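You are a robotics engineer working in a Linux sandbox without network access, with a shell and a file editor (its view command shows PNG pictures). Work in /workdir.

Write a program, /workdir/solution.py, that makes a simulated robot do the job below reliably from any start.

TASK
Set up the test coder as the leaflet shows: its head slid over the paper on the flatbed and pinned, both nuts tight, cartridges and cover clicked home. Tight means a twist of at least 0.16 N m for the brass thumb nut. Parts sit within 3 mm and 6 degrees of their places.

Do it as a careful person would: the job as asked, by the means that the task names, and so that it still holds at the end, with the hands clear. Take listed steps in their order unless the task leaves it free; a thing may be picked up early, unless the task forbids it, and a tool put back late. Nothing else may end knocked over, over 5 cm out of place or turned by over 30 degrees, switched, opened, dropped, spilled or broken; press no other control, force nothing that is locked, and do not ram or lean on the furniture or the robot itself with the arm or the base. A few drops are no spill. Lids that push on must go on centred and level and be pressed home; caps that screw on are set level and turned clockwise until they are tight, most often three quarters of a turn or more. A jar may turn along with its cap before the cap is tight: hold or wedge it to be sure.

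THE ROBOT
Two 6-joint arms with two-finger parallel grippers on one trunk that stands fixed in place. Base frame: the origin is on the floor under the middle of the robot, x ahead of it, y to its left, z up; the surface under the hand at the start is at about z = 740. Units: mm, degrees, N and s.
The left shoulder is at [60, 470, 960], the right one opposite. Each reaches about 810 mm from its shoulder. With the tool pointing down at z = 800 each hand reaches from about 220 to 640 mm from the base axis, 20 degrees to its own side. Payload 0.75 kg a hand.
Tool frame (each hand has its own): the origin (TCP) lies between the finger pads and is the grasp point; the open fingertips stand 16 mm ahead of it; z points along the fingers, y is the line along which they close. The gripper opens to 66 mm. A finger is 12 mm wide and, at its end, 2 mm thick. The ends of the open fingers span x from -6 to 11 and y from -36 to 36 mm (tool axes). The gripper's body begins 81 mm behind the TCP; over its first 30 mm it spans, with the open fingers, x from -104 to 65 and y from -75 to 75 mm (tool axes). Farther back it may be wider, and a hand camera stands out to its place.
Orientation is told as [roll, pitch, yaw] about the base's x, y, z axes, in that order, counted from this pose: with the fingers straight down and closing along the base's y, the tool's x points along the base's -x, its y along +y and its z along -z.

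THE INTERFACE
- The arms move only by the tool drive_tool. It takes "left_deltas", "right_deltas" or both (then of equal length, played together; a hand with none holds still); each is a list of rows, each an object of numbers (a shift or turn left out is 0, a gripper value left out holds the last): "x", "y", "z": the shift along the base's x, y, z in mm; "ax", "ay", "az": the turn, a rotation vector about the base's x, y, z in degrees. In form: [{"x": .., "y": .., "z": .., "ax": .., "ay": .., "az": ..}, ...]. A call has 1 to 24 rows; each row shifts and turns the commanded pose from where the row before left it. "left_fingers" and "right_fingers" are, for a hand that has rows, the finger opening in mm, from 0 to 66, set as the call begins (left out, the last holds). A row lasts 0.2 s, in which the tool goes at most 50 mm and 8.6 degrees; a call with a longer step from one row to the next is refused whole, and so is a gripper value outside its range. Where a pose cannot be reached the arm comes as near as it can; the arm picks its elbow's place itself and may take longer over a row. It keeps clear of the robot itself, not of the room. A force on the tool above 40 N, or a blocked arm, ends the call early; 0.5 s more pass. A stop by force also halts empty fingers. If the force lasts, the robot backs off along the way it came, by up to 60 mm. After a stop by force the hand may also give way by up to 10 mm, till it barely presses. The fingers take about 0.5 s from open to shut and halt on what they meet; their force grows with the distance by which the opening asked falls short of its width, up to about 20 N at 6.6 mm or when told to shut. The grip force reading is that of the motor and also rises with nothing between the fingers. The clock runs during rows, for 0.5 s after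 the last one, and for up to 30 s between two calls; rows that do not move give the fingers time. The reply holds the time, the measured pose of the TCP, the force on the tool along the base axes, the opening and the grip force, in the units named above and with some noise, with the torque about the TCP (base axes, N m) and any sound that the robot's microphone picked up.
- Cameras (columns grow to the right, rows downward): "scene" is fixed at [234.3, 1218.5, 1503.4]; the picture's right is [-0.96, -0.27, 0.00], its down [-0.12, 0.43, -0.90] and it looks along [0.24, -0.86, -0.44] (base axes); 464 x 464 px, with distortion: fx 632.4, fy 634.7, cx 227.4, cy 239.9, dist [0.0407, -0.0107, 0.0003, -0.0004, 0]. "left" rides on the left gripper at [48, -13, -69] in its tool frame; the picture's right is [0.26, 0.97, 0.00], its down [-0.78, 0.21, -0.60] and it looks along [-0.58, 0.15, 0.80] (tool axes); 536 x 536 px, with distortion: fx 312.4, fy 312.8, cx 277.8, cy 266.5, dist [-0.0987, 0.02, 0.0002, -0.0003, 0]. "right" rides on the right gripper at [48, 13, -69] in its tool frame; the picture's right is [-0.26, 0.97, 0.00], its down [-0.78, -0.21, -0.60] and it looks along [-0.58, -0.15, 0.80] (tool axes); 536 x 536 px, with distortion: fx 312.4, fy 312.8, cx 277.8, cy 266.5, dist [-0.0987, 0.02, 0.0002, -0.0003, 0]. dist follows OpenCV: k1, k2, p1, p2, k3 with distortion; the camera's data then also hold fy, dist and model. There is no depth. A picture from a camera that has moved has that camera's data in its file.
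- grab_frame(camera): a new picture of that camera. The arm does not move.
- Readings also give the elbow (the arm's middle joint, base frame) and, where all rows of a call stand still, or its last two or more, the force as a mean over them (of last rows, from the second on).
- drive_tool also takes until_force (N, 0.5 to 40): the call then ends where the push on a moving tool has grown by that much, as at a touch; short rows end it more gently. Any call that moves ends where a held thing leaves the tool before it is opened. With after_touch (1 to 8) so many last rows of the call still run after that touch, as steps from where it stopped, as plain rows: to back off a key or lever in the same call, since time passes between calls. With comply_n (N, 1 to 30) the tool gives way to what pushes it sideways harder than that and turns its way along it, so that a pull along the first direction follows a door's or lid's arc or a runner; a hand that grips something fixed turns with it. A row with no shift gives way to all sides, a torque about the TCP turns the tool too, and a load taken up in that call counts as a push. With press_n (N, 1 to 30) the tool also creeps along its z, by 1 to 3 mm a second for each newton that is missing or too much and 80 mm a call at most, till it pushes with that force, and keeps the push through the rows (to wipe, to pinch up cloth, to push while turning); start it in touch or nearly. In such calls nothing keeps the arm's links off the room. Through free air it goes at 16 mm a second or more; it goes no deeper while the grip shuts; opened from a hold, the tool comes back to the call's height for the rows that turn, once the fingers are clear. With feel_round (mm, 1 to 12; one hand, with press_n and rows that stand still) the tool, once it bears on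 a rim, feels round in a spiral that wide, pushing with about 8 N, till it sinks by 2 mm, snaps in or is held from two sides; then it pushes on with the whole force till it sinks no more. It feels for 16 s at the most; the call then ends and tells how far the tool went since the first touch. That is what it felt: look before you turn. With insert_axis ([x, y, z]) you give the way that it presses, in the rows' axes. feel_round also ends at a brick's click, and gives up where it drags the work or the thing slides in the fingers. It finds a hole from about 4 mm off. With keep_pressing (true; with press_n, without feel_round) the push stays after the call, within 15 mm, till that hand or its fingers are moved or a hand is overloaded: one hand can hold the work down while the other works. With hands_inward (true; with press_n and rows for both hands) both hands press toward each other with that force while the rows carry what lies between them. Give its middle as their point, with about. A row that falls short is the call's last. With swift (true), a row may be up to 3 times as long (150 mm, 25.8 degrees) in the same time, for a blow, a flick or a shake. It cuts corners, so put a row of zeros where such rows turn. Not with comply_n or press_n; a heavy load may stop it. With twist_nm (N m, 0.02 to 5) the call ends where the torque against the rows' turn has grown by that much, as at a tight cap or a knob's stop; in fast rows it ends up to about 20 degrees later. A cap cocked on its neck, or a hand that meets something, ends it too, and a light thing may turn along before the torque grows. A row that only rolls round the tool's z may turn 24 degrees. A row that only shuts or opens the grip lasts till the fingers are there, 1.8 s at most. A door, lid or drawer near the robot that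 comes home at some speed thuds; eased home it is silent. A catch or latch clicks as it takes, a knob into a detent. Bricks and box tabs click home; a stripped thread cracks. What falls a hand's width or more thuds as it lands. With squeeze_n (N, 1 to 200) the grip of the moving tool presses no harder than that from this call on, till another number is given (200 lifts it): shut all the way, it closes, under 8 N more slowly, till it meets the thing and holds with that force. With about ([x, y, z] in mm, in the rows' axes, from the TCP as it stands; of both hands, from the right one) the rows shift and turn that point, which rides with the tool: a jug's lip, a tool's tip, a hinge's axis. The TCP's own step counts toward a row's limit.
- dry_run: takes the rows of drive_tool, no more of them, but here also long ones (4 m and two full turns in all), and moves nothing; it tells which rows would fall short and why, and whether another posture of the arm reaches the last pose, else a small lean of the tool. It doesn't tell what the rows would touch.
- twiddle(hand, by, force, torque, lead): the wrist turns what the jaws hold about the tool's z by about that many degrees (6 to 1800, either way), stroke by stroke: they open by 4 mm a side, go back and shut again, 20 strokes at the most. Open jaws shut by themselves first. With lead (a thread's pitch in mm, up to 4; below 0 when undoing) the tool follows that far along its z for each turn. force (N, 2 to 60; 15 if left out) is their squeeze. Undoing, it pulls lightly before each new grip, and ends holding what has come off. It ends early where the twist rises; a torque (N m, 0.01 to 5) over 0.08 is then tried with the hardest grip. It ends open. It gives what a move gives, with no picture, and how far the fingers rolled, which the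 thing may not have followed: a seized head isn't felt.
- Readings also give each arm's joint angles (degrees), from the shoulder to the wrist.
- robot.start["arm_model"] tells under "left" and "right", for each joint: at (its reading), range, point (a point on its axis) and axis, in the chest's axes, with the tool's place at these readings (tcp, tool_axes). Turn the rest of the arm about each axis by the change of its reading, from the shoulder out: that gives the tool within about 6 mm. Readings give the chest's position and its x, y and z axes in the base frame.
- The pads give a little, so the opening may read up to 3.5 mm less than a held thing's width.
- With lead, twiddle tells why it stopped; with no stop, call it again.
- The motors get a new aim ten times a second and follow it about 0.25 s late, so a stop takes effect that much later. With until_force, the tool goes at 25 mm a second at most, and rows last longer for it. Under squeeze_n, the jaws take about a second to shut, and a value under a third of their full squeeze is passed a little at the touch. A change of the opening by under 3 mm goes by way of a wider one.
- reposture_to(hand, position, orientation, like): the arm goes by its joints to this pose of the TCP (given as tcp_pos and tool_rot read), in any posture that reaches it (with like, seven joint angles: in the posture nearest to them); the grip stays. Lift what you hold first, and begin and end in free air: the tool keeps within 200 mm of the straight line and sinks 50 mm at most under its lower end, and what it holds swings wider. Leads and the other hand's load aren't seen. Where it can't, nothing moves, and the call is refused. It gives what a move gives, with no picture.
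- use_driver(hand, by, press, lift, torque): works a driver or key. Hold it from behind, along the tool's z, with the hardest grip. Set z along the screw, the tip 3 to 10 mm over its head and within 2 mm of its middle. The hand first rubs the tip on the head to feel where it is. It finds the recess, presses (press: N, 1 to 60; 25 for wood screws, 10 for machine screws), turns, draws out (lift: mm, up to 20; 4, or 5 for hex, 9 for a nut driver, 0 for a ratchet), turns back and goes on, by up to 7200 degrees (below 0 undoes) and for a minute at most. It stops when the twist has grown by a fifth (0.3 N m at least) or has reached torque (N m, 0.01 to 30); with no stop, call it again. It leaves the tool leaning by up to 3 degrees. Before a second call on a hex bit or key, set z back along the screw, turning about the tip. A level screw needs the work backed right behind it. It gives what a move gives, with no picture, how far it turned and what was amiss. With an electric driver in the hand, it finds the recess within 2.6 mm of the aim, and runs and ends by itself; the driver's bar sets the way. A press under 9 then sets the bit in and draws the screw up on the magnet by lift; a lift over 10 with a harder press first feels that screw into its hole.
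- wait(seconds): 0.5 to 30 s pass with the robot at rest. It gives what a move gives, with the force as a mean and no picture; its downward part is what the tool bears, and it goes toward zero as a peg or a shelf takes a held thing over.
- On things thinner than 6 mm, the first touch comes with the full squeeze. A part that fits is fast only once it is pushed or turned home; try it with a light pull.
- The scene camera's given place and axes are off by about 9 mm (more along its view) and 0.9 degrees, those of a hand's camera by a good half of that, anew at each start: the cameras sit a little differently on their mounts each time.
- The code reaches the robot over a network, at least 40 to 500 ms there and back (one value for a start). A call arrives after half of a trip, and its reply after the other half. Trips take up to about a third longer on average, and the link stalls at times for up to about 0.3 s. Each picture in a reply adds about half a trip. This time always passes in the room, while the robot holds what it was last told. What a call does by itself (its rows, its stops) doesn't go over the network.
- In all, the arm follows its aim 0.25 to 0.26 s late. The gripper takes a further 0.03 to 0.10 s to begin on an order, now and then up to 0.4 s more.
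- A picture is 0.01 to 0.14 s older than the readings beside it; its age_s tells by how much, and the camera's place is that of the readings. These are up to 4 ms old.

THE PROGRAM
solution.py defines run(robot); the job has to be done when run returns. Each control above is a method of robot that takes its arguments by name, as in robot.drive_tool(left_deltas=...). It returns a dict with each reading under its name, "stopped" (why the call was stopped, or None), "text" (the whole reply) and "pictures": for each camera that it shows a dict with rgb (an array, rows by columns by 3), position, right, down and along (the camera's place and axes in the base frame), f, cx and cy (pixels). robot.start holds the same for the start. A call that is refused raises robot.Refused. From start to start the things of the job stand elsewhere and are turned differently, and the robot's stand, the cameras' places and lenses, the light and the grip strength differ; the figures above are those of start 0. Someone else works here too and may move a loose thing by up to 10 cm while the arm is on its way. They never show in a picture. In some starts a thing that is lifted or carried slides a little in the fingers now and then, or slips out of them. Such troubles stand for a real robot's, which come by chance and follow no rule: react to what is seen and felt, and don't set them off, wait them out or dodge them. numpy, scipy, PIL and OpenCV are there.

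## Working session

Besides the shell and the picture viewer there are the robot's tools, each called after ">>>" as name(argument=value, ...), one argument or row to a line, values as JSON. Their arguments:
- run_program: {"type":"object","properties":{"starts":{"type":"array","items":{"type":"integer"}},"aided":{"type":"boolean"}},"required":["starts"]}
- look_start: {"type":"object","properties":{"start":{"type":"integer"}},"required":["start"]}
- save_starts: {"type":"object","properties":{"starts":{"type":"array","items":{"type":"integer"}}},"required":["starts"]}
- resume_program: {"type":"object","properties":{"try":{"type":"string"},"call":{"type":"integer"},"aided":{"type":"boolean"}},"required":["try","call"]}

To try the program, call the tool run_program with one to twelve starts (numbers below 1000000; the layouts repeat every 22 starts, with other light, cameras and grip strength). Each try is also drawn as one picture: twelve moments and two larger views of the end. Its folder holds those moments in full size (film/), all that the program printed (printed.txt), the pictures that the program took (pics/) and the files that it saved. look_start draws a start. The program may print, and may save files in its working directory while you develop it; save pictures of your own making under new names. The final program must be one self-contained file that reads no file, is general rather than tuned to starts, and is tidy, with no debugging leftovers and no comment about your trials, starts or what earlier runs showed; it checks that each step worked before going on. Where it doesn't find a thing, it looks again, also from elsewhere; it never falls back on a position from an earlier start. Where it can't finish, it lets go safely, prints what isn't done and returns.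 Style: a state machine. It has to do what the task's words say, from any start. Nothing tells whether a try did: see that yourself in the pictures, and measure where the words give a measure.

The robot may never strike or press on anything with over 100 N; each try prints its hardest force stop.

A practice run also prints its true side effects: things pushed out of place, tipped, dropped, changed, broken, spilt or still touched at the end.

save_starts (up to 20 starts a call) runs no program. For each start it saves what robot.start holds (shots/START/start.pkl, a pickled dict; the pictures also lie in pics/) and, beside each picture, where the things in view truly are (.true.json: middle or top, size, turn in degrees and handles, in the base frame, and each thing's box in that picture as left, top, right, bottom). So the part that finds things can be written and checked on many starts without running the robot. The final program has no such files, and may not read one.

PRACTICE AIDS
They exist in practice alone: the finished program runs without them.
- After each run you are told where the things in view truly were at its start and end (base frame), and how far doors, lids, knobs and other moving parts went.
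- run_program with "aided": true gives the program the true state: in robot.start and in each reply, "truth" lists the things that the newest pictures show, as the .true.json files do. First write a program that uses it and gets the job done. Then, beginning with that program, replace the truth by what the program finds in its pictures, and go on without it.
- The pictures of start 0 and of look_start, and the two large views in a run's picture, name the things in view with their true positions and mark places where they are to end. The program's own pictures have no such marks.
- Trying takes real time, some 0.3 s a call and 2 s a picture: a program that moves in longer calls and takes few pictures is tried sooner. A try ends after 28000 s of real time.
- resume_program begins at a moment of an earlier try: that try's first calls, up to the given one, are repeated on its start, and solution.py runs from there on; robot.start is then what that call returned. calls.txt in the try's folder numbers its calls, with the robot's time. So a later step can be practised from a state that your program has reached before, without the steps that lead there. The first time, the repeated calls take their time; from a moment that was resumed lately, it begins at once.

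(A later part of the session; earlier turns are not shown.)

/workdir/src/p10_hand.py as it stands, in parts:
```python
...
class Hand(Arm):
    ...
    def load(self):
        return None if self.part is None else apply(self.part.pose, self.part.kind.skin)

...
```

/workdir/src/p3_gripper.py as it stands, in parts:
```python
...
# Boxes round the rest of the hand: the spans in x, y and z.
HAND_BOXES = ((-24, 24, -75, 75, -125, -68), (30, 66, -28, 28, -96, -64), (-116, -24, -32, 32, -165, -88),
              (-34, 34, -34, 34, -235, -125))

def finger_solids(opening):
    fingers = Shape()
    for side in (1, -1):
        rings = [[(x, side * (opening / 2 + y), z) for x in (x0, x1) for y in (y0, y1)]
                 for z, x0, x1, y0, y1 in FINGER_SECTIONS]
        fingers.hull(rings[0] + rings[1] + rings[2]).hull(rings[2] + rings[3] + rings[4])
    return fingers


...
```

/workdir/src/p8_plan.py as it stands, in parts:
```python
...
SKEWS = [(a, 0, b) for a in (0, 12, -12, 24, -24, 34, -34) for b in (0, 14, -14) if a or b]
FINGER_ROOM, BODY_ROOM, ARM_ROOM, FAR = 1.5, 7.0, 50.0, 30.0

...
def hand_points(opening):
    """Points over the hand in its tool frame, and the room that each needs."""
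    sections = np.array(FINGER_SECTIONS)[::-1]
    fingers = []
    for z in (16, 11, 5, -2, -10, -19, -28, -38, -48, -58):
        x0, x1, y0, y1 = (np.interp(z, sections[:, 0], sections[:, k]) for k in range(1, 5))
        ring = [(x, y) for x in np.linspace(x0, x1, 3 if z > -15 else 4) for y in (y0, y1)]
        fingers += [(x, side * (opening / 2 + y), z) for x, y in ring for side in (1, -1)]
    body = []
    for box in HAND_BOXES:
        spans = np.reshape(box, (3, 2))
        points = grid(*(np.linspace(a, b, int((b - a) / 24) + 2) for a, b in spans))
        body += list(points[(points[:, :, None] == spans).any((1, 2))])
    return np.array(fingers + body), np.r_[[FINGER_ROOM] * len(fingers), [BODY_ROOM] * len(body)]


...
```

```bash
cd /workdir && cat src/p9_find.py src/p10_hand.py dev/rec.py dev/x_survey.py dev/lay.py dev/data.py tools/t_reach.py tools/t_parts.py tools/fake.py tools/build.py
```

```text
from p8_plan import *  # local
# ---------------------------------------------------------------------------------------------
# Finding loose parts: colour tells where to look, and the edges tell what lies there.
# ---------------------------------------------------------------------------------------------

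# For each colour, as seen against the table's: the hue, how far it may stray, the least strength.
HUES = {"green": (158, 32, 0.2), "red": (-5, 22, 0.3), "orange": (47, 18, 0.28), "yellow": (86, 24, 0.22),
        "blue": (243, 25, 0.36)}
CELL = 5.0
RESTING = (8, 8, 0.5, 0.4, 0.4, 15)


def ramp(x):
    return np.clip(x + 0.5, 0, 1)


def colour_match(view, pixels, colour):
    """How much the pixels look like this colour, from 0 to 1."""
    tones = np.log(view.sample(view.tones, pixels[None])[0]) - view.table_tone
    a, b = tones[:, 0] - tones[:, 1], tones[:, 1] - tones[:, 2]
    if colour == "dark":
        unlike_table = np.maximum(ramp((-0.05 - b) / 0.05), ramp((-0.6 - tones.mean(1)) / 0.2))
        return unlike_table * ramp((0.33 - np.hypot(a, b)) / 0.1)
    if colour == "table":
        return ramp((0.06 - np.hypot(a, b)) / 0.03) * ramp((tones.mean(1) + 0.5) / 0.1)
    hue, stray, least = HUES[colour]
    off = np.abs((np.arctan2(b, a) / RAD - hue + 180) % 360 - 180)
    return ramp((np.hypot(a, b) - least) / 0.12) * ramp((stray - off) / 8)


def ground(X):
    """The height of what a part would rest on at these places: the flatbed or the table."""
    return BED * ((X[..., 0] > -115) & (X[..., 0] < 132) & (X[..., 1] > -129) & (X[..., 1] < 230))


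def seen_points(view, X, solids):
    """The indices and pixels of those points that the view shows."""
    pixels = view.project(X)
    index = np.flatnonzero(view.shows(pixels))
    index = index[~hidden(view.eye, X[index], solids)]
    return index, pixels[index]


def colour_maps(views, colours, solids, X):
    """For each colour how much of it the views show at the points X, and how well they are seen."""
    count, sums = np.zeros(len(X)), np.zeros((len(colours), len(X)))
    for view in views:
        index, pixels = seen_points(view, X, solids)
        if len(index):
            weight = (300 / np.linalg.norm(X[index] - view.eye, axis=1)) ** 2
            count[index] += weight
            sums[:, index] += [weight * colour_match(view, pixels, colour) for colour in colours]
    return sums / np.maximum(count, 1e-6), count


def table_extent(views, scene, area):
    """The spans in x and y of the table's top, within the area."""
    xs, ys = (np.arange(low, high, CELL) for low, high in area)
    (bare,), _ = colour_maps(views, ["table"], scene.coder().solids + scene.solids(), grid(xs, ys, [1]))
    bare = cv2.morphologyEx((bare > 0.5).astype(np.uint8).reshape(len(xs), -1), cv2.MORPH_OPEN, np.ones((5, 5)))
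    _, labels, stats, _ = cv2.connectedComponentsWithStats(bare)
    large = np.flatnonzero(stats[1:, cv2.CC_STAT_AREA] > 0.3 * stats[1:, cv2.CC_STAT_AREA].max(initial=1)) + 1
    rows, columns = np.nonzero(np.isin(labels, large))
    return np.array([np.percentile(xs[rows], (0.2, 99.8)), np.percentile(ys[columns], (0.2, 99.8))]) if len(rows) else area


def colour_spots(views, colours, solids, area):
    """For each colour, the places in the area where most views show a spot of it, best first."""
    xs, ys = (np.arange(low, high, CELL) for low, high in area)
    cells = grid(xs, ys, [0])
    on_coder = grow(((ground(cells) > 0) | (np.abs(cells - (90, RACK_Y, 0)) < (52, 76, 1)).all(1)).reshape(len(xs), -1), 1)
    spots = {colour: [] for colour in colours}
    for height, wanted in ((9, colours), (34, [colour for colour in colours if colour in ("yellow", "red", "blue")])):
        X = cells + np.outer(ground(cells) + height, EZ)
        maps, count = colour_maps(views if wanted else [], wanted, solids, X)
        for colour, amount in zip(wanted, maps):
            seen = (count > 0).reshape(on_coder.shape) * (~on_coder if colour == "dark" else 1.0) * 1.0
            size = (8 if colour == "dark" else 6) / CELL
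            inner, outer = (cv2.GaussianBlur(amount.reshape(seen.shape) ** 2 * seen, (0, 0), s)
                            / (cv2.GaussianBlur(seen, (0, 0), s) + 0.1) for s in (size, 3 * size))
            peaks = (inner - 0.7 * outer) * seen
            tops = np.flatnonzero((peaks == cv2.dilate(peaks, np.ones((7, 7)))) & (peaks > 0.03))
            spots[colour] += [(peaks.flat[k], X[k]) for k in tops]
    for colour, found in spots.items():
        spots[colour] = []
        for _, X in sorted(found, key=lambda spot: -spot[0]):
            if all(np.linalg.norm((X - other)[:2]) > 11 for other in spots[colour]):
                spots[colour].append(X)
    return spots


def views_of(views, place, solids, most=4):
    """The nearest views that show this place."""
    X = place + np.array([(0, 0, 0), (12, 0, 4), (-12, 0, 4), (0, 12, 4), (0, -12, 4)])
    merits = [len(seen_points(view, X, solids)[0]) ** 2 / np.linalg.norm(view.eye - place) for view in views]
    return [views[k] for k in np.argsort(merits)[::-1][:most] if merits[k] > 0]


def in_the_way(views, place, radius, solids):
    """Those of the solids that may hide something round the place from one of the views."""
    if not solids:
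        return []
    X = np.vstack([np.linspace(place, view.eye, int(np.linalg.norm(place - view.eye) / 15) + 2) for view in views])
    planes, starts = stacked(solids)
    gaps = np.maximum.reduceat(planes[:, :3] @ X.T + planes[:, 3:], starts).min(1)
    return [solid for solid, gap in zip(solids, gaps) if gap < radius + 8]


def cover_of(views, points, colour, solids):
    """How much of these points has the colour, in each view that shows enough of them."""
    seen = [(view, seen_points(view, points, solids)[1]) for view in views]
    return [np.minimum(1, 1.3 * colour_match(view, pixels, colour)).mean()
            for view, pixels in seen if len(pixels) > 0.4 * len(points)]


def likeness(views, kind, fit, solids):
    """How much the views look as if the fitted part were there, from 0 to 1."""
    coloured = max(cover_of(views, apply(fit.pose, kind.insides[0]), kind.colour, solids), default=0)
    bare = np.mean([np.mean(cover_of(views, apply(fit.pose, points), "table", solids) or 0) for points in kind.insides])
    return fit.share * min(1, 0.5 + coloured / 0.6) * (1 - 0.5 * bare) * fit.expected / (fit.expected + 3)


def fit_resting(views, kind, T, solids, reaches=(6, 4, 3, 2)):
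    fit = fit_shape(views, kind.shape, T, RESTING, reaches, pose(apply(T, kind.middle)), solids)
    fit.likeness = likeness(views, kind, fit, solids)
    return fit


def fit_at_spot(views, kind, stance, spot, solids):
    """The best fit of a part in this stance whose body lies about the spot."""
    view, body = views[0], apply(stance, kind.insides[0].mean(0))
    centre = view.on_level(view.project(spot), ground(spot) + body[2])[0] if len(views) == 1 else spot
    scale = np.linalg.norm(centre - view.eye) / view.focal[0]
    reach = 0.5 * kind.radius + 2
    moves = grid(*[np.arange(-reach, reach, 1.8 * scale)] * 2, [0], [0], [0], [0])
    upright = abs(stance[2, 2]) > 0.9
    span = 1 if kind.is_round and upright else 180 if kind in (GUIDE, NUT, ROLLER) or len(kind.twins) == 2 and upright else 360
    guesses = []
    for heading in np.arange(0, span, 12):
        T = on_table(centre[0], centre[1], heading, ground(spot)) @ shifted(stance, -body * (1, 1, 0))
        trace = Trace(view, kind.shape.at(T), solids)
        if (trace.weight > 0.2).sum() > 8:
            for move, merit in zip(*best_moves(trace, np.eye(4), moves, 1 if span > 1 else 3, int(1.5 * reach / scale), 1.3)):
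                guesses.append((merit / np.sqrt(trace.weight.sum()), heading, shifted(T, move[:3])))
    guesses.sort(key=lambda guess: -guess[0])
    unlike = [guess for guess in guesses if abs((guess[1] - guesses[0][1] + 180) % 360 - 180) > span / 3]
    fits = [fit_resting(views, kind, T, solids) for _, _, T in guesses[:2 if unlike else 3] + unlike[:2]]
    return max(fits, key=lambda fit: fit.likeness, default=None)


def find_parts(views, scene, area, least=0.62):
    """Adds to the scene those of the missing parts that the views show within the area."""
    def is_missing(kind):
        return sum(part.kind is kind for part in scene.parts) < STOCK[kind]

    def is_taken(place):
        return clearance(place[None], scene.solids())[0] < 3

    def accept(fit, kind):
        if is_missing(kind) and not is_taken(apply(fit.pose, kind.middle)):
            scene.parts.append(Part(kind, fit.pose))
            scene.parts[-1].fit = fit

    coder = scene.coder().solids
    colours = [colour for colour in KEYS if any(kind.colour == colour and is_missing(kind) for kind in STOCK)]
    for colour, spots in colour_spots(views, colours, coder + scene.solids(), area).items():
        doubtful = []
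        for stances in (slice(0, 1), slice(1, None)):
            for spot in spots[:10 if stances.start == 0 else 4]:
                kinds = [kind for kind in STOCK if kind.colour == colour and is_missing(kind)]
                near = views_of(views, spot, coder + scene.solids()) if kinds and not is_taken(spot) else []
                if near:
                    solids = in_the_way(near, spot, 70, coder + scene.solids())
                    fits = [(fit_at_spot(near, kind, stance, spot, solids), kind)
                            for kind in kinds for stance in kind.stances[stances]]
                    fit, kind = max(fits, key=lambda each: each[0].likeness if each[0] else 0, default=(None, None))
                    if fit and fit.likeness > 0.76:
                        accept(fit, kind)
                    elif fit and fit.likeness > least:
                        doubtful.append((fit, kind))
        for fit, kind in sorted(doubtful, key=lambda each: -each[0].likeness):
            accept(fit, kind)
from p9_find import *  # local
# ---------------------------------------------------------------------------------------------
# A hand: an arm that looks with its camera and finds its way round things.
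# ---------------------------------------------------------------------------------------------

PARKED = np.array([0, -15, 100, 0, 95, 0.0])
TRAVEL_ROOM = 20.0


class Trouble(Exception):
    """A step did not work out; the state machine decides what to do about it."""


class Hand(Arm):
    def __init__(self, robot, name, scene):
        super().__init__(robot, name)
        self.scene = scene
        self.other = None
        self.part = None
        self.is_parked = False
        self.last_view = None

    @property
    def is_calibrated(self):
        return len(self.calibration.sightings) >= 4

    def view_of(self, picture):
        view = View(picture)
        self.q = solve(view.told @ inverse(MOUNTS[self.name]), self.side)
        view.opening = self.opening
        self.mask_fingers(view)
        view.pose = self.tool @ self.calibration.mount
        self.last_view = view
        return view

    def mask_fingers(self, view):
        view.blind = grow(view.seen_from(self.calibration.mount).outline_mask(finger_solids(view.opening)), 4)

    def snap(self):
        return self.view_of(self.robot.grab_frame(camera=self.name)["pictures"][self.name])

    def find_own_mount(self, views):
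        mount, share = find_mount(views, MOUNTS[self.name])
        if share > 0.4:
            self.calibration.place(mount=mount)
            for view in views:
                self.mask_fingers(view)

    def find_coder(self, view):
        """Finds the coder with no earlier knowledge of its place."""
        view.pose = view.told
        fits = [fit_coder(view, self.scene.coder(), guess, search=True) for guess in flatbed_guesses(view)]
        fit = max(fits, key=lambda each: each.share * min(each.expected, 200))
        if fit.share < 0.55 or fit.expected < 150:
            return False
        view.pose = inverse(fit.pose) @ view.told
        level = spin(turn_of(inverse(fit.pose))[2])
        self.calibration.place(shifted(level, (view.eye - apply(level, view.told[:3, 3])) * (1, 1, 0) - TABLE_HEIGHT * EZ))
        self.calibration.learn(self.q, view.pose, 4 * fit.covariance)
        return True

    def orient(self, view, free=True):
        """Corrects the view's pose, and the hand's, by the coder's edges in it."""
        coder, others = self.scene.coder(), self.scene.solids()
        if self.part is not None:
            others += self.part.shape.at(self.tool).solids
        fit = fit_coder(view, coder, np.eye(4), others, search=not self.is_calibrated)
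        if fit.share < 0.5 and fit.expected > 100 and self.is_calibrated:
            fit = fit_coder(view, coder, np.eye(4), others, search=True)
        view.share, view.expected = fit.share, fit.expected
        if fit.share < 0.5 or fit.share * fit.expected < 40:
            return False
        measured, doubt = inverse(fit.pose) @ view.pose, 4 * fit.covariance
        if free:
            self.calibration.learn(self.q, measured, doubt)
        tool = self.calibration.tool(self.q)
        predicted, noise = tool @ self.calibration.mount, Calibration.READING_NOISE * (1 if free else 25)
        view.pose = displaced(predicted, noise @ np.linalg.solve(noise + doubt, difference(measured, predicted)))
        self.trim = difference(view.pose @ inverse(self.calibration.mount), tool)
        return True

    def look(self, free=True):
        view = self.snap()
        self.orient(view, free)
        return view

    def load(self):
        return None if self.part is None else apply(self.part.pose, self.part.kind.skin)

    def route(self, goal, opening):
        """The postures to swing through on a free way to the goal, or None."""
        obstacles, load = self.scene.obstacles(), self.load()
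        ends = np.array([self.q, goal])
        end_rooms = np.minimum(obstacles.room(self, ends, opening, load), TRAVEL_ROOM)
        end_places = Chain(ends, self.side).tool[:, :3, 3]

        def is_free(a, b):
            q = np.linspace(a, b, int(np.abs((b - a) * (1, 1, 1, 0.5, 0.5, 0.3)).max() / 2) + 2)
            off = np.linalg.norm(Chain(q, self.side).tool[:, None, :3, 3] - end_places, axis=2)
            return (obstacles.room(self, q, opening, load) > np.minimum(end_rooms - 3 + 0.15 * off, TRAVEL_ROOM).min(1)).all()

        def stops(q):
            lifted = [q - (0, lift, 0, 0, 0, 0) for lift in (0, 4, 9, 16, 26)]
            drawn_in = [q + (0, -lift, bend, 0, 0, 0) for lift, bend in ((14, 16), (30, 32))]
            return [p for p in lifted + drawn_in + [np.r_[q[0], PARKED[1:]]] if p is lifted[0] or is_free(q, p)]

        ways = [[self.q, a, b, goal] for a, b in itertools.product(stops(self.q), stops(goal))]
        for way in sorted(ways, key=lambda way: np.abs(np.diff(way, axis=0)).max(1).sum() + 0.1 * np.abs(np.diff(way, axis=0)).sum()):
            if is_free(way[1], way[2]):
                return [b for a, b in zip(way, way[1:]) if np.abs(b - a).max() > 1e-6]
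< truncated lines 293-299 >
...p.zeros(6)
        way = self.route(goal, max(self.opening, opening or 0)) if self.calibration.sightings else [goal]
        if way is None:
            raise Trouble("no free way for the " + self.name + " hand")
        if way and not self.swing(way, 1.0 if self.part is None else 0.7, opening):
            raise Trouble("the " + self.name + " hand was stopped on its way")

    def park(self):
        if not self.is_parked:
            was, self.other.is_parked = self.other.is_parked, True
            try:
                self.travel(PARKED)
            finally:
                self.other.is_parked = was
            self.is_parked = True

    def outlooks(self, height):
        """Postures from which the camera looks down on this hand's part of the table."""
        tools = np.array([pose((x, -self.side * y, TABLE_HEIGHT + height), turn(heading * EZ) @ turn(tilt * EY) @ FINGERS_DOWN)
                          for x, y, heading, tilt in grid((280, 380, 480), np.arange(-100, 600, 130), np.arange(-90, 91, 45), (0, 22))])
        q = solve(tools, self.side)
        q = q[within_range(q)]
        return q[strain(q) < 1]

    def sights(self, postures, points):
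        """How well each of the points would show from each posture, from 0 to 1."""
        solids = self.scene.coder().solids + self.scene.solids()
        merits = np.zeros((len(postures), len(points)))
        for merit, camera in zip(merits, self.calibration.tool(postures) @ self.calibration.mount):
            view = self.last_view.seen_from(camera)
            index = np.flatnonzero(view.shows(view.project(points), 25))
            index = index[~hidden(view.eye, points[index], solids)]
            merit[index] = np.minimum(1, 420 / np.linalg.norm(points[index] - view.eye, axis=1)) ** 3
        return merits
from p10_hand import *  # local
# ---- development wrapper (not part of the final program) ----
import pickle, time, traceback
np.set_printoptions(precision=1,suppress=True,linewidth=200)
class Recorder:
    def __init__(s,robot):
        s._r=robot; s.start=robot.start; s.Refused=robot.Refused; s.log=[('start',{},s._strip(robot.start),0)]; s.notes=[]; s.t0=time.time(); s.views=[]; s.last=robot.start
    def _strip(s,r):
        r=dict(r); r['pictures']={c:{k:v for k,v in p.items() if k!='rgb'} for c,p in r.get('pictures',{}).items()}; return r
    def __getattr__(s,name):
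        def call(**k):
            r=getattr(s._r,name)(**k); s.log.append((name,k,s._strip(r),time.time()-s.t0)); s.last=r; return r
        return call
    def save(s):
        vs=[dict(call=c,hand=h,pose=v.pose,opening=v.opening,mount=m,q=q,share=getattr(v,'share',None),expected=getattr(v,'expected',None),**x) for c,h,v,m,q,x in s.views]
        pickle.dump((s.log,s.notes,vs),open('log.pkl','wb'))
REC=None
def say(*a):
    with open('say.txt','a') as f: print('[%d]'%(len(REC.log)-1),*a,file=f)
_view_of=Hand.view_of
def view_of(s,picture):
    v=_view_of(s,picture)
    p=s.part
    REC.views.append((len(REC.log)-1 if picture is not REC.start['pictures'].get(s.name) else 0,s.name,v,s.calibration.mount,s.q,dict(head_y=s.scene.head_y,held=None if p is None else (p.kind.name,p.pose))))
    return v
Hand.view_of=view_of
def run(robot):
    global REC
    REC=Recorder(robot)
    try: main(REC)
    except Exception: traceback.print_exc(file=__import__('sys').stdout)
    finally: REC.save(); print('calls',len(REC.log),'pics',len(REC.views),'real',round(time.time()-REC.t0),'cpu',round(time.process_time()))
def survey(robot,n=6):
    scene=Scene(); L,R=Hand(robot,'left',scene),Hand(robot,'right',scene); L.other,R.other=R,L
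    views={h:[h.view_of(robot.start['pictures'][h.name])] for h in (L,R)}
    for h in (L,R): h.find_own_mount(views[h])
    say('found',L.find_coder(views[L][0]),to_vector(L.calibration.base))
    cells=apply(L.calibration.base,grid(np.arange(240,741,33),np.arange(-640,681,33),[TABLE_HEIGHT+12]))
    need=np.full(len(cells),2.0)
    for h in (L,R):
        if h is R:
            h.travel(solve(pose((330,min(-L.calibration.base[1,3]*0.6-90,-20),1020),FINGERS_DOWN),1)); v=h.snap(); views[h].append(v)
            say('found',h.find_coder(v),to_vector(h.calibration.base))
        Q=h.outlooks(300); cp=scene.coder().edges[::25,:3]+3*EZ
        for k in range(n):
            t=time.time(); m=h.sights(Q,np.vstack([cells,cp])); mc=m[:,len(cells):].mean(1); m=m[:,:len(cells)]
            gain=np.minimum(m,need).sum(1)*(0.15+np.minimum(mc/0.35,1) if not h.is_calibrated else 1)/(1+np.abs(Q-h.q).max(1)/200)
            i=gain.argmax(); t=time.time()-t
            h.travel(Q[i],OPEN); before=h.tool; v=h.look(); views[h].append(v); need=np.maximum(0,need-h.sights(h.q[None],cells)[0])
            say(h.name,'q',Q[i],'miss',np.round(h.q-Q[i],2).tolist(),'gain %.0f'%gain[i],'share %.2f exp %.0f'%(v.share,v.expected),'corr',difference(h.tool,before),'need',need.sum().round(),'t %.1f'%t)
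            Q=np.delete(Q,i,0)
            if k==2 and h is L:
                lf,match=find_leaflet(views[h],scene.coder()); say('leaflet',to_vector(lf),match)
                if match>0.6: scene.leaflet=lf
        for w in (24,):
            h.set_fingers(w); h.set_fingers(w); views[h].append(h.look())
        m0=h.calibration.rough_mount; h.find_own_mount(views[h]); say('mount change',difference(h.calibration.rough_mount,m0),'play',h.play.round(2).tolist()); h.set_fingers(OPEN)
        say(h.name,h.calibration.values)
        if h is L:
            lf,match=find_leaflet(views[h],scene.coder()); say('leaflet',to_vector(lf),match); scene.leaflet=lf
        REC.notes.append((h.name,h.calibration.base,h.calibration.mount,[h.calibration.tool(x[4])@h.calibration.mount for x in REC.views if x[1]==h.name],scene.leaflet))
    return scene,L,R,views
from data import *
from layouts import things
LF=[(285,337,-7.5),(243,307,-18),(285,283,6),(249,380,-4.5),(288,313,-6),(294,313,-10.5),(321,307,0),(303,390,-9),(237,294,6),(312,277,-6),(315,284,-3),(252,377,4.5),(276,397,-19.5),(273,360,-18),(243,386,-1.5),(186,390,1.5),(243,404,6),(276,353,-16.5),(267,360,-9),(255,263,0),(195,297,-1.5),(255,374,1.5)]
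EXTRA={16:[('paper guide',248,212,-2)],18:[('lock pin',668,297,-37)]}
def layout(s):
    T=things(s)+[dict(name=n,centre=[x,y,750],yaw=a) for n,x,y,a in EXTRA.get(s,[])]; H=[t for t in T if t['name']=='coder head'][0]['centre']; M=np.array([H[0]-74,H[1]-147,740.])
    sc=Scene(); sc.leaflet=on_table(*LF[s%22]); sc.parts=[p for p in (from_truth({**t,'p':t['centre']-M}) for t in T) if p]; sc.table=np.array([[-165,325],[-550,650.]])
    for p,k in zip([p for p in sc.parts if p.kind is BLUE],np.roll([BLACK,BLUE,RED],s)): p.kind=k
    rb=type('r',(),dict(start=pickle.load(open(f'/workdir/shots/{s}/start.pkl','rb'))))
    hands=[Hand(rb,h,sc) for h in('left','right')]
    for h in hands: h.calibration.place(pose(-M))
    return sc,hands,M
SEATS=GUIDE_SEATS+NUT_SEATS+[ROLLER_SEAT,PIN_SEAT]+BAY_SEATS+[COVER_SEAT,EYE_SEAT]
import os; os.environ['OPENBLAS_NUM_THREADS']='1'
import sys,glob,pickle,re,time; sys.path[:0]=['/workdir/src','/workdir/dev','/workdir/tools']
for f in sorted(glob.glob('/workdir/src/p*.py'),key=lambda f:int(re.search(r'/p(\d+)_',f).group(1)))[-1:]: exec('from %s import *'%os.path.basename(f)[:-3])
from sheet import sheet
np.set_printoptions(precision=1,suppress=True,linewidth=200)
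def rundir(r): return r if r.startswith('/') else '/workdir/runs/'+r
def load(run):
    d=rundir(run); log,notes,vs=pickle.load(open(d+'/log.pkl','rb')); views=[]
    files={c:sorted(glob.glob(f'{d}/pics/*_{c}.png'),key=lambda f:int(os.path.basename(f).split('_')[0])) for c in('left','right')}
    for name,k,r,t in log:
        for c,p in r.get('pictures',{}).items():
            if c in files: p['file']=files[c].pop(0) if files[c] else None
    return log,notes,vs
def mkview(log,v):
    p=dict(log[v['call']][2]['pictures'][v['hand']]); p['rgb']=cv2.imread(p['file'])[:,:,::-1]
    w=View(p); w.__dict__.update({k:x for k,x in v.items()}); w.blind=grow(w.seen_from(v['mount']).outline_mask(finger_solids(v['opening'])),4); return w
def truths(log):
    T=[]
    for name,k,r,t in log:
        for x in r.get('truth') or []:
            if not any(u['name']==x['name'] and np.linalg.norm(np.subtract(u['centre'],x['centre']))<3 for u in T): T.append(x)
    return T
def survey(run):
    log,notes,vs=load(run); views=[]; lf=None
    for hand,base,mount,cams,leaf in notes:
        lf=leaf
        for v,c in zip([v for v in vs if v['hand']==hand],cams): views.append(mkview(log,{**v,'pose':c,'mount':mount}))
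    T=truths(log); H=[t for t in T if t['name']=='coder head'][0]['centre']; M=np.array([H[0]-74,H[1]-147,740.])
    sc=Scene(); sc.leaflet=lf
    return views,sc,[{**t,'p':np.array(t['centre'])-M} for t in T if t['name'] not in('coder head','leaflet')],M
def show(im): return (255*(im/255.)**.75).astype(np.uint8)
def crop(view,X,mm=45,size=150,shape=None,others=(),col=(0,255,0)):
    c=view.project(np.asarray(X,float)); r=mm*view.focal[0]/((X-view.eye)@view.pose[:3,2]); s=size/(2*r)
    A=np.array([[-s,0,size/2+s*c[0]],[0,-s,size/2+s*c[1]]]); im=cv2.warpAffine(show(view.rgb),A,(size,size),flags=cv2.INTER_CUBIC)
    if shape is not None:
        t=Trace(view,shape,others)
        if len(t.index):
            g,tr=t.search(2)
            for p,a,b in zip(t.pixels@A[:,:2].T+A[:,2],g,tr): cv2.circle(im,tuple(np.round(p*16).astype(int)),12,col if b>0 and abs(a)<1.2 else (255,0,255),-1,cv2.LINE_AA,4)
    return im
SURVEYS=sorted(glob.glob('/workdir/runs/01[01]_*'))
NAMES={'paper guide':GUIDE,'hold-down roller':ROLLER,'lock pin':PIN,'photo eye':EYE,'brass thumb nut':NUT,'print cartridge':BLUE,'head cover':COVER}
def from_truth(t,views=None):
    k=NAMES.get(t['name']); c=t['p']
    if k is None: return None
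    if k is ROLLER: return Part(k,ROLLER_IN_RACK)
    if k is BLUE and views:
        X=c+(0,0,30); cols=[v.sample(v.tones,v.project(X[None])[None])[0,0] for v in views if v.shows(v.project(X))]
        if cols:
            r,g,b=np.log(np.median(cols,0)); k=RED if r-g>.25 else BLUE if b-r>.25 else BLACK
    return Part(k,on_table(c[0],c[1],t['yaw']+(-90 if k in(PIN,COVER) else 90))@k.stances[0])
def tone(views,sc,M):
    cells=grid(np.arange(280,700,15),np.arange(-560,560,15),[741])-M; sol=sc.coder().solids+sc.solids()
    for h in('left','right'):
        S=[v.sample(v.tones,seen_points(v,cells,sol)[1][None])[0] for v in views if v.hand==h and len(seen_points(v,cells,sol)[0])]
        for v in views:
            if v.hand==h: v.table_tone=np.log(np.median(np.vstack(S),0))
import sys; sys.path.insert(0,'/workdir/dev')
from lay import *
for s in map(int,sys.argv[1:]):
    sc,hands,M=layout(s); t=time.time(); out=''
    for seat in SEATS:
        k=seat.kind; sc.head_y=HEAD_PARKED if k in(GUIDE,NUT,ROLLER) else 0
        c=[p for p in sc.parts if p.kind is k and p.seat is None]
        if not c: out+=' ?'; continue
        p=max(c,key=lambda p:p.middle[1]); ob=sc.obstacles(p); best=np.inf; direct=np.inf
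        for h in hands:
            a=pick_moves(h,ob,k,p.pose,k.grasps); b=place_moves(h,ob,seat.pose@k.twins,k.grasps,seat.lead)
            best=min(best,cheapest(a).cost); direct=min(direct,min(x.cost+y.cost for x,y in zip(a,b) if k is not NUT or x.grasp is None or x.grasp.pose[2,2]<-.999))
        out+=' %s%.0f'%(k.name.split()[-1][0].upper() if k is not COVER else 'V',direct) if direct<9 else ' %s(%.0f'%(k.name.split()[-1][0] if k is not COVER else 'v',best)
        if best>6:
            m=cheapest(m for h in hands for m in pick_moves(h,ob,k,p.pose,k.grasps,SKEWS)); out+='>%.0f %s'%(m.cost,p.middle[:2])
        if direct>=9: out+=')'
        p.pose=seat.pose; p.seat=seat
    print(s,M[:2],out,round(time.time()-t),flush=True)
import sys; sys.path.insert(0,'/workdir/dev')
from data import *
res={}
for run in SURVEYS:
    views,sc,T,M=survey(run)
    if not views or len({v.hand for v in views})<2: continue
    tone(views,sc,M); true=[p for p in(from_truth(t,views) for t in T) if p]; t=time.time()
    sc.parts=[Part(ROLLER,ROLLER_IN_RACK)]
    area=table_extent(views,sc,((170-M[0],780-M[0]),(-720-M[1],740-M[1]))); find_parts(views,sc,area); out=""
    for p in sc.parts[1:]:
        c=[q for q in true if q.kind is p.kind]; q=min(c,key=lambda q:np.linalg.norm(q.middle-p.middle)) if c else p; d=p.middle-q.middle
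        a=min(np.linalg.norm(turn_of(inverse(q.pose@w)@p.pose)) for w in p.kind.twins) if not p.kind.is_round else angle_between(p.pose[:3,2],q.pose[:3,2])
        out+=' %s:%.2f'%(p.kind.name.split()[-1 if 'cart' not in p.kind.name else 0][:3],p.fit.likeness)+('(%s,%.0f°)'%(d,a) if np.linalg.norm(d)>4 or a>4 else '')
        res.setdefault(p.kind.name,[]).append((run,p.pose,d))
    print(run[-7:],len(sc.parts),'%.1fs'%(time.time()-t),out)
pickle.dump(res,open('/workdir/dev/found.pkl','wb'))
# crude stand-in robot: ideal kinematics, repeats the start picture. Only for catching slips in the code.
import os; os.environ['OPENBLAS_NUM_THREADS']='1'
import sys,pickle,runpy,numpy as np
from scipy.spatial.transform import Rotation
S=runpy.run_path('/workdir/solution.py'); g=type('g',(),S)
class Fake:
    Refused=RuntimeError
    def __init__(s,n):
        s.start=pickle.load(open(f'/workdir/shots/{n}/start.pkl','rb')); s.r=dict(s.start)
        s.aim={}
        for h,side in(('left',-1),('right',1)):
            q=np.delete(s.start[h+'_joint angles'],2); s.aim[h]=g.Chain(q-g.Chain(q,side).sag(),side).tool
    def tool(s,h):
        side=1 if h=='right' else -1; q=g.solve(s.aim[h],side); q=q+g.Chain(q,side).sag(); return q,g.Chain(q,side).tool
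    def drive_tool(s,**k):
        for h in s.aim:
            rows=k.get(h+'_deltas',[]); assert len(rows)<=24
            for r in rows:
                d=np.array([r.get(a,0) for a in('x','y','z','ax','ay','az')]); assert np.linalg.norm(d[:3])<=50 and np.linalg.norm(d[3:])<=8.6
                s.aim[h]=g.displaced(s.aim[h],d)
            q,T=s.tool(h); s.r[h+'_tcp_pos']=T[:3,3]; s.r[h+'_tool_rot']=Rotation.from_matrix(T[:3,:3]@g.FINGERS_DOWN).as_euler('xyz',degrees=True); s.r[h+'_joint angles']=np.insert(q,2,0)
            if h+'_fingers' in k: s.r[h+'_gripper_width']=k[h+'_fingers']
        s.r['stopped']=None; s.r['pictures']={}; return dict(s.r)
    def grab_frame(s,camera):
        p=dict(s.start['pictures'][camera]); T=s.tool(camera)[1]@g.MOUNTS[camera]
        p.update(position=T[:3,3],right=T[:3,0],down=T[:3,1],along=T[:3,2]); return dict(pictures={camera:p})
os.chdir('/tmp'); g.run(Fake(int(sys.argv[1])))
import sys,glob,re
# usage: build.py [dev files...]  (no args: the final program)
fs=sorted(glob.glob('/workdir/src/p*.py'),key=lambda f:int(re.search(r'/p(\d+)_',f).group(1)))
parts=[''.join(l for l in open(f) if not l.rstrip().endswith('# local')).strip('\n') for f in fs+sys.argv[1:]]
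open('/workdir/solution.py','w').write('\n\n\n'.join(parts)+'\n')
compile(open('/workdir/solution.py').read(),'solution.py','exec')
print('built',sum(p.count('\n')+3 for p in parts),'lines')
```

View /workdir/start0/pics/000_left.png

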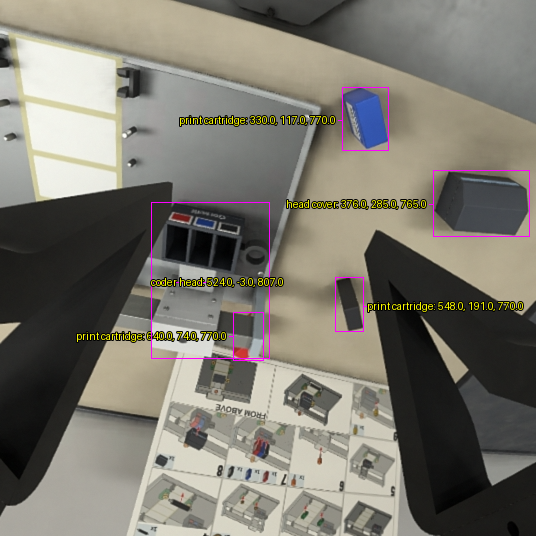

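```bash
cd /workdir && sed -n 105,120p src/p10_hand.py; ls; ls runs; cat tools/t_hand.py; cat runs/012_start12/printed.txt | head -30; ls runs/012_start12; python3 - <<'E'
import json
print(json.dumps(json.load(open('/workdir/shots/0/pics/000_scene.true.json')))[:3000])
E
```

```text
            return [p for p in lifted + drawn_in + [np.r_[q[0], PARKED[1:]]] if p is lifted[0] or is_free(q, p)]

        ways = [[self.q, a, b, goal] for a, b in itertools.product(stops(self.q), stops(goal))]
        for way in sorted(ways, key=lambda way: np.abs(np.diff(way, axis=0)).max(1).sum() + 0.1 * np.abs(np.diff(way, axis=0)).sum()):
            if is_free(way[1], way[2]):
                return [b for a, b in zip(way, way[1:]) if np.abs(b - a).max() > 1e-6]
        return None

    def travel(self, goal, opening=None):
        """Goes to a posture round whatever is in the way, with the other hand parked."""
        self.other.park()
        self.is_parked = False
        self.trim = np.zeros(6)
        way = self.route(goal, max(self.opening, opening or 0)) if self.calibration.sightings else [goal]
        if way is None:
            raise Trouble("no free way for the " + self.name + " hand")
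dev
pics
runs
shots
solution.py
src
start0
tools
view
002_start1
004_start20
005_start20
006_start20
007_start20
008_start10
008_start2
008_start7
008_start9
009_start0
009_start12
010_start0
010_start12
011_start24
011_start25
011_start26
011_start27
011_start29
011_start31
011_start32
011_start35
011_start36
011_start38
011_start40
011_start42
012_start12
import sys; sys.path.insert(0,'/workdir/dev')
from data import *
log,notes,vs=load('012_start12'); _,n,out=notes[-1]; ims=[]; V=[]
for (a,w,T),v in zip(out,vs[n:]):
    view=mkview(log,v); view.pose=T; V.append((a,w,view))
    e=unit(view.eye*(1,1,0)); u=np.cross(EZ,e); k=np.argmax(np.abs(u)); 
    us=np.arange(-130,130,.6); zs=np.arange(-230,30,.6); X=us[None,:,None]*u+zs[:,None,None]*EZ
    im=show(np.clip(view.sample(view.rgb,view.project(X))*1.6,0,255))
    for z in range(-220,30,20):
        cv2.putText(im,str(z),(0,int((z+230)/.6)+4),0,.35,(255,255,0))
        for x in range(-120,130,20): cv2.circle(im,(int((x+130)/.6),int((z+230)/.6)),1,(255,0,255) if x else (0,255,0),-1)
    cv2.putText(im,'right=%s d=%.0f'%(u[:2],np.linalg.norm(view.eye[:2])),(150,12),0,.45,(255,255,0)); ims.append(im)
if __name__=='__main__': sheet(ims,4,'/workdir/view/a.png')
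calls 67 pics 24 real 100 cpu 35
calls.txt
film
film.png
log.pkl
pics
printed.txt
say.txt
solution.py
{"time_s": 0.0, "things": [{"name": "paper guide", "centre": [455.0, -339.0, 748.0], "size": [22.0, 56.0, 16.0], "yaw": -179.0, "tilt": 0, "foot_top_z": [740.0, 756.0], "box": [300, 232, 311, 246]}, {"name": "paper guide", "centre": [368.0, -336.0, 748.0], "size": [22.0, 56.0, 16.0], "yaw": -68.0, "tilt": 0, "foot_top_z": [740.0, 756.0], "box": [326, 238, 348, 248]}, {"name": "hold-down roller", "centre": [512.0, -400.0, 760.0], "size": [121.0, 22.0, 22.0], "yaw": -90.0, "tilt": 15, "foot_top_z": [746.0, 773.0], "box": [282, 215, 296, 234]}, {"name": "lock pin", "centre": [513.0, -550.0, 750.0], "size": [20.0, 20.0, 50.0], "yaw": 41.0, "tilt": 90, "foot_top_z": [740.0, 760.0], "box": [291, 202, 302, 212]}, {"name": "photo eye", "centre": [323.0, -495.0, 764.0], "size": [24.0, 24.0, 48.0], "yaw": 35.0, "tilt": 0, "foot_top_z": [740.0, 788.0], "box": [356, 207, 365, 226]}, {"name": "brass thumb nut", "centre": [702.0, -384.0, 748.0], "size": [26.0, 26.0, 17.0], "yaw": 137.0, "tilt": 0, "foot_top_z": [740.0, 757.0], "box": [219, 219, 228, 227]}, {"name": "brass thumb nut", "centre": [665.0, -308.0, 748.0], "size": [26.0, 26.0, 17.0], "yaw": -40.0, "tilt": 0, "foot_top_z": [740.0, 757.0], "box": [224, 231, 233, 240]}, {"name": "print cartridge", "centre": [548.0, 191.0, 770.0], "size": [20.0, 40.0, 60.0], "yaw": -59.0, "tilt": 0, "foot_top_z": [740.0, 800.0], "box": [207, 318, 229, 350]}, {"name": "print cartridge", "centre": [330.0, 117.0, 770.0], "size": [20.0, 40.0, 60.0], "yaw": 127.0, "tilt": 0, "foot_top_z": [740.0, 800.0], "box": [319, 313, 342, 346]}, {"name": "print cartridge", "centre": [640.0, 74.0, 770.0], "size": [20.0, 40.0, 60.0], "yaw": -120.0, "tilt": 0, "foot_top_z":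 [740.0, 800.0], "box": [184, 283, 203, 315]}, {"name": "head cover", "centre": [376.0, 285.0, 765.0], "size": [77.0, 49.0, 50.0], "yaw": 101.0, "tilt": 0, "foot_top_z": [740.0, 790.0], "box": [280, 354, 307, 403]}, {"name": "coder head", "centre": [524.0, -3.0, 807.0], "handles": [[484.0, -5.0, 790.0]], "moves": "slides", "axis": [0.0, -1.0, 0.0], "now": 0.0, "shut_open": [0.0, 215.0], "box": [223, 244, 284, 301]}]}
```

```bash
cd /workdir && python3 - <<'E'
import re
s=open('src/p3_gripper.py').read()
a=s.index('HAND_BOXES = '); b=s.index('def finger_solids')
s=s[:a]+'''HAND_BOXES = ((-27, 22, -76, 76, -104, -77), (36, 66, -22, 22, -94, -68), (-115, -27, -26, 26, -142, -95),
              (-40, 25, -28, 28, -225, -104))


'''+s[b:]
open('src/p3_gripper.py','w').write(s)
s=open('src/p8_plan.py').read()
s=s.replace("1.5, 7.0, 50.0, 30.0","1.5, 4.0, 42.0, 30.0").replace("-38, -48, -58):","-38, -48, -58, -68):")
open('src/p8_plan.py','w').write(s)
E
(python3 tools/t_reach.py 0 2 3 4 5 6 > /tmp/a.txt &  python3 tools/t_reach.py 7 13 14 15 16 18 > /tmp/b.txt; wait); cat /tmp/a.txt /tmp/b.txt; cat tools/layouts.py
```

```text
0 [ 450. -150.]  G2 G2 n(1) n(1) R1 P7 c(0) c(0) c(inf>6 [190. 224.]) v(0) E1 10
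2 [400.   0.]  g(inf>10 [ 263. -130.]) G2 n(0) N1 R1 P7 c(inf>inf [221. -31.]) C2 C2 V1 e(1) 11
3 [ 400. -200.]  G2 G3 n(1) N1 R1 p(inf>inf [200. 107.]) c(0) c(0) c(5) v(0) E1 9
4 [ 450. -100.]  G2 G2 N1 N1 R1 P8 C7 C8 c(inf>inf [191. 119.]) v(0) e(0) 9
5 [400.   0.]  g(6>inf [ 321. -245.]) G2 n(1) N1 R1 P7 C1 C2 C2 V2 e(0) 12
6 [ 400. -100.]  G6 G2 N1 N1 R1 P7 C3 C5 c(inf>5 [230. 125.]) V4 E1 12
7 [400. -50.]  G3 G2 N1 N1 R1 p(inf>inf [198.  83.]) C2 C2 C5 V2 e(0) 11
13 [ 450. -150.]  G2 G2 N1 N1 R1 p(inf>inf [  64. -146.]) C1 c(0) C5 v(inf>1 [149. 340.]) E1 10
14 [ 400. -100.]  G6 G2 N1 N1 R1 p(inf>inf [199.  12.]) C5 C6 C6 V4 E1 9
15 [400.   0.]  G3 ? n(1) N1 R1 P7 C1 C2 c(inf>6 [205.  42.]) V1 e(0) 10
16 [400. 200.]  G2 g(inf>inf [ 248. -119.]) n(0) n(0) R3 p(1) C1 C1 C1 v(inf>2 [254.  23.]) E1 14
18 [450. 100.]  g(1) G3 N1 n(0) R2 p(inf>inf [218. 197.]) C1 C1 C1 V0 e(0) 11
import json,glob,numpy as np
def things(s):
    T=[]
    for c in ['scene','left','right']:
        for t in json.load(open(f'/workdir/shots/{s}/pics/000_{c}.true.json'))['things']:
            if not any(u['name']==t['name'] and u['centre']==t['centre'] for u in T): T.append(t)
    return T
if __name__=='__main__':
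  for s in range(24):
    T=things(s)
    print(s,end=': ')
    for t in sorted(T,key=lambda t:t['name']):
        n={'paper guide':'G','hold-down roller':'R','lock pin':'P','photo eye':'E','brass thumb nut':'N','print cartridge':'C','head cover':'V','coder head':'H'}.get(t['name'],t['name'])
        c=t['centre']
        print(f"{n}({c[0]:.0f},{c[1]:.0f}",end='')
        if n=='H': print(f",{t['axis'][:2]})",end=' ')
        elif n in 'NE': print(')',end=' ')
        else: print(f",{t['yaw']:.0f}°"+(f",t{t['tilt']}" if n in 'RP' or t['tilt'] else '')+")",end=' ')
    print()
```

```bash
cd /workdir && python3 - <<'E'
import pickle
log,notes,vs=pickle.load(open('runs/012_start12/log.pkl','rb'))
for name,k,r,t in log:
    if name=='drive_tool':
        print({a:b for a,b in r.items() if a not in('truth',)}); break
E
grep -v '^#' runs/011_start24/say.txt | head -30
```

```text
{'stopped': None, 'text': "time_s: 11.5\nleft_tcp_pos: [342.1, 84.6, 1042.3]\nleft_tool_rot: [0.7, 0.5, -0.3]\nleft_contact_force: [2.0, -2.7, 0.8]\nleft_moment: [0.09, 0.04, -0.02]\nleft_gripper_width: 66.1\nleft_grip_force: 0.0\nleft_joint angles: [53.8, 25.6, 0.0, 57.3, 0.0, 98.0, 53.5]\nleft_elbow: [168.9, 321.6, 1204.3]\nright_tcp_pos: [337.2, -470.0, 1090.3]\nright_tool_rot: [-0.1, -0.3, 0.2]\nright_contact_force: [6.2, 0.3, 3.6]\nright_moment: [0.03, 0.14, -0.04]\nright_gripper_width: 66.1\nright_grip_force: 0.2\nright_joint angles: [0.1, -15.5, 0.0, 100.7, -0.1, 94.5, -0.2]\nright_elbow: [36.4, -470.0, 1266.5]\nright joints allow a turn about the tool's z of: [170.0, -170.0]\nchest position: [0.0, -0.0, 959.9]\nchest axes: [[1.0, 0.0, 0.0], [0.0, 1.0, 0.0], [0.0, 0.0, 1.0]]", 'time_s': 11.5, 'left_tcp_pos': [342.1, 84.6, 1042.3], 'left_tool_rot': [0.7, 0.5, -0.3], 'left_contact_force': [2.0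, -2.7, 0.8], 'left_moment': [0.09, 0.04, -0.02], 'left_gripper_width': 66.1, 'left_grip_force': 0.0, 'left_joint angles': [53.8, 25.6, 0.0, 57.3, 0.0, 98.0, 53.5], 'left_elbow': [168.9, 321.6, 1204.3], 'right_tcp_pos': [337.2, -470.0, 1090.3], 'right_tool_rot': [-0.1, -0.3, 0.2], 'right_contact_force': [6.2, 0.3, 3.6], 'right_moment': [0.03, 0.14, -0.04], 'right_gripper_width': 66.1, 'right_grip_force': 0.2, 'right_joint angles': [0.1, -15.5, 0.0, 100.7, -0.1, 94.5, -0.2], 'right_elbow': [36.4, -470.0, 1266.5], "right joints allow a turn about the tool's z of": [170.0, -170.0], 'chest position': [0.0, -0.0, 959.9], 'chest axes': [[1.0, 0.0, 0.0], [0.0, 1.0, 0.0], [0.0, 0.0, 1.0]], 'pictures': {}}
[0] found True [-408.4   -5.8 -740.4    0.    -0.    -0.3]
[3] left q [ 32.   16.   75.4  -5.2 110.1 -13.9] miss [0.13, -0.02, 0.33, -0.1, -0.31, 0.14] gain 123 share 0.83 exp 645 corr [ 2.9 -0.3  0.5  0.2 -0.3 -0.1] need 1157.0 t 0.4
[5] left q [ 21.3  -2.6  99.7 -20.4  91.2 -67.6] miss [0.14, -0.22, 0.25, -0.19, -0.33, 0.36] gain 140 share 0.76 exp 1007 corr [ 0.1 -0.2  0.3 -0.1 -0.1 -0. ] need 998.0 t 0.3
[7] left q [  6.8  12.5  77.6  -0.   89.9 -83.2] miss [0.14, 0.41, -0.18, -0.18, -0.08, -0.18] gain 102 share 0.76 exp 828 corr [-0.   0.6  0.6 -0.1 -0.  -0. ] need 897.0 t 1.5
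[7] leaflet [283. 279.   0.   0.   0.   9.] 0.9319870881195945
[9] left q [ -10.8   13.4   76.3   -0.    90.3 -100.8] miss [-0.13, 0.12, -0.19, 0.11, 0.51, -0.23] gain 74 share 0.76 exp 718 corr [-0.1  0.1  0.4 -0.  -0.   0. ] need 816.0 t 0.8
[11] left q [ 36.4  38.5  35.6  -0.  105.9 -53.6] miss [0.37, -0.71, 0.69, -0.31, -0.31, 0.38] gain 62 share 0.84 exp 1024 corr [ 0.4 -0.6  0.4 -0.1  0.1  0. ] need 738.0 t 0.4
[13] left q [ 63.4  28.4  53.1  -0.   98.5 -26.6] miss [-0.28, 0.09, 0.17, 0.44, -0.15, -0.64] gain 71 share 0.92 exp 1054 corr [-0.5 -0.5  0.2 -0.   0.1 -0. ] need 659.0 t 0.8
[19] mount change [-0.  -0.5  0.1 -0.2 -0.  -0.2] play [0.13, 0.71, 0.3, 0.11, 0.11, 0.15]
[20] left [-3.4  6.2 -0.4  0.2  0.  -0.7  0.1  0.2 -0.2 -3.2 -0.5  0.5  0.2  0.8  0.2  0.1  0.   0.1  0.1  0.1 -0. ]
[20] leaflet [280.  279.    0.    0.    0.    7.5] 0.9268625050525575
[23] found True [-395.8  -11.3 -739.2    0.    -0.     1.1]
[25] right q [ 38.1  30.7  52.1  14.7 114.1  42.2] miss [-0.05, -0.02, 0.09, -0.16, -0.07, 0.07] gain 115 share 0.93 exp 593 corr [-3.3 -1.8 -1.   0.4 -0.  -0.2] need 541.0 t 1.7
[27] right q [ 16.6  15.6  75.8 -21.1  94.8 -74.1] miss [-0.0, -0.27, 0.27, -0.05, -0.02, 0.04] gain 67 share 0.90 exp 768 corr [-0.1 -0.9  0.6 -0.3 -0.2  0.2] need 415.0 t 1.2
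[29] right q [ 21.3  -2.6  99.7 -20.4  91.2 -67.6] miss [0.15, -0.35, 0.37, -0.5, -0.39, 0.22] gain 46 share 0.88 exp 803 corr [-0.2 -0.1 -0.2 -0.   0.  -0. ] need 354.0 t 0.4
[31] right q [ -0.7  12.   81.1 -22.   86.9 -89.5] miss [-0.15, 0.37, -0.17, 0.13, -0.03, -0.39] gain 39 share 0.89 exp 493 corr [ 0.  -0.4 -0.  -0.1  0.   0. ] need 311.0 t 0.7
[33] right q [ -4.2   3.1  92.9 -16.6  98.5 -49.5] miss [0.02, 0.05, 0.06, -0.11, 0.05, -0.19] gain 17 share 0.94 exp 170 corr [-0.3 -0.5 -0.2  0.   0.  -0.1] need 292.0 t 0.8
[35] right q [  6.8  12.5  77.6   0.   89.9 -83.2] miss [-0.04, 0.04, 0.02, 0.07, 0.37, 0.49] gain 11 share 0.86 exp 828 corr [ 0.  -0.3 -0.2  0.   0.1 -0. ] need 279.0 t 1.3
[41] mount change [-0.1  0.1 -0.   0.1  0.1  0. ] play [0.13, 0.65, 0.39, 0.17, 0.15, 0.2]
[42] right [-6.9  7.5  0.6  0.1  0.3 -1.3 -0.1 -0.2 -0.4  1.2  0.9 -1.6  0.1  0.  -0.1 -0.  -0.  -0.  -0.1  0.2 -0. ]
```

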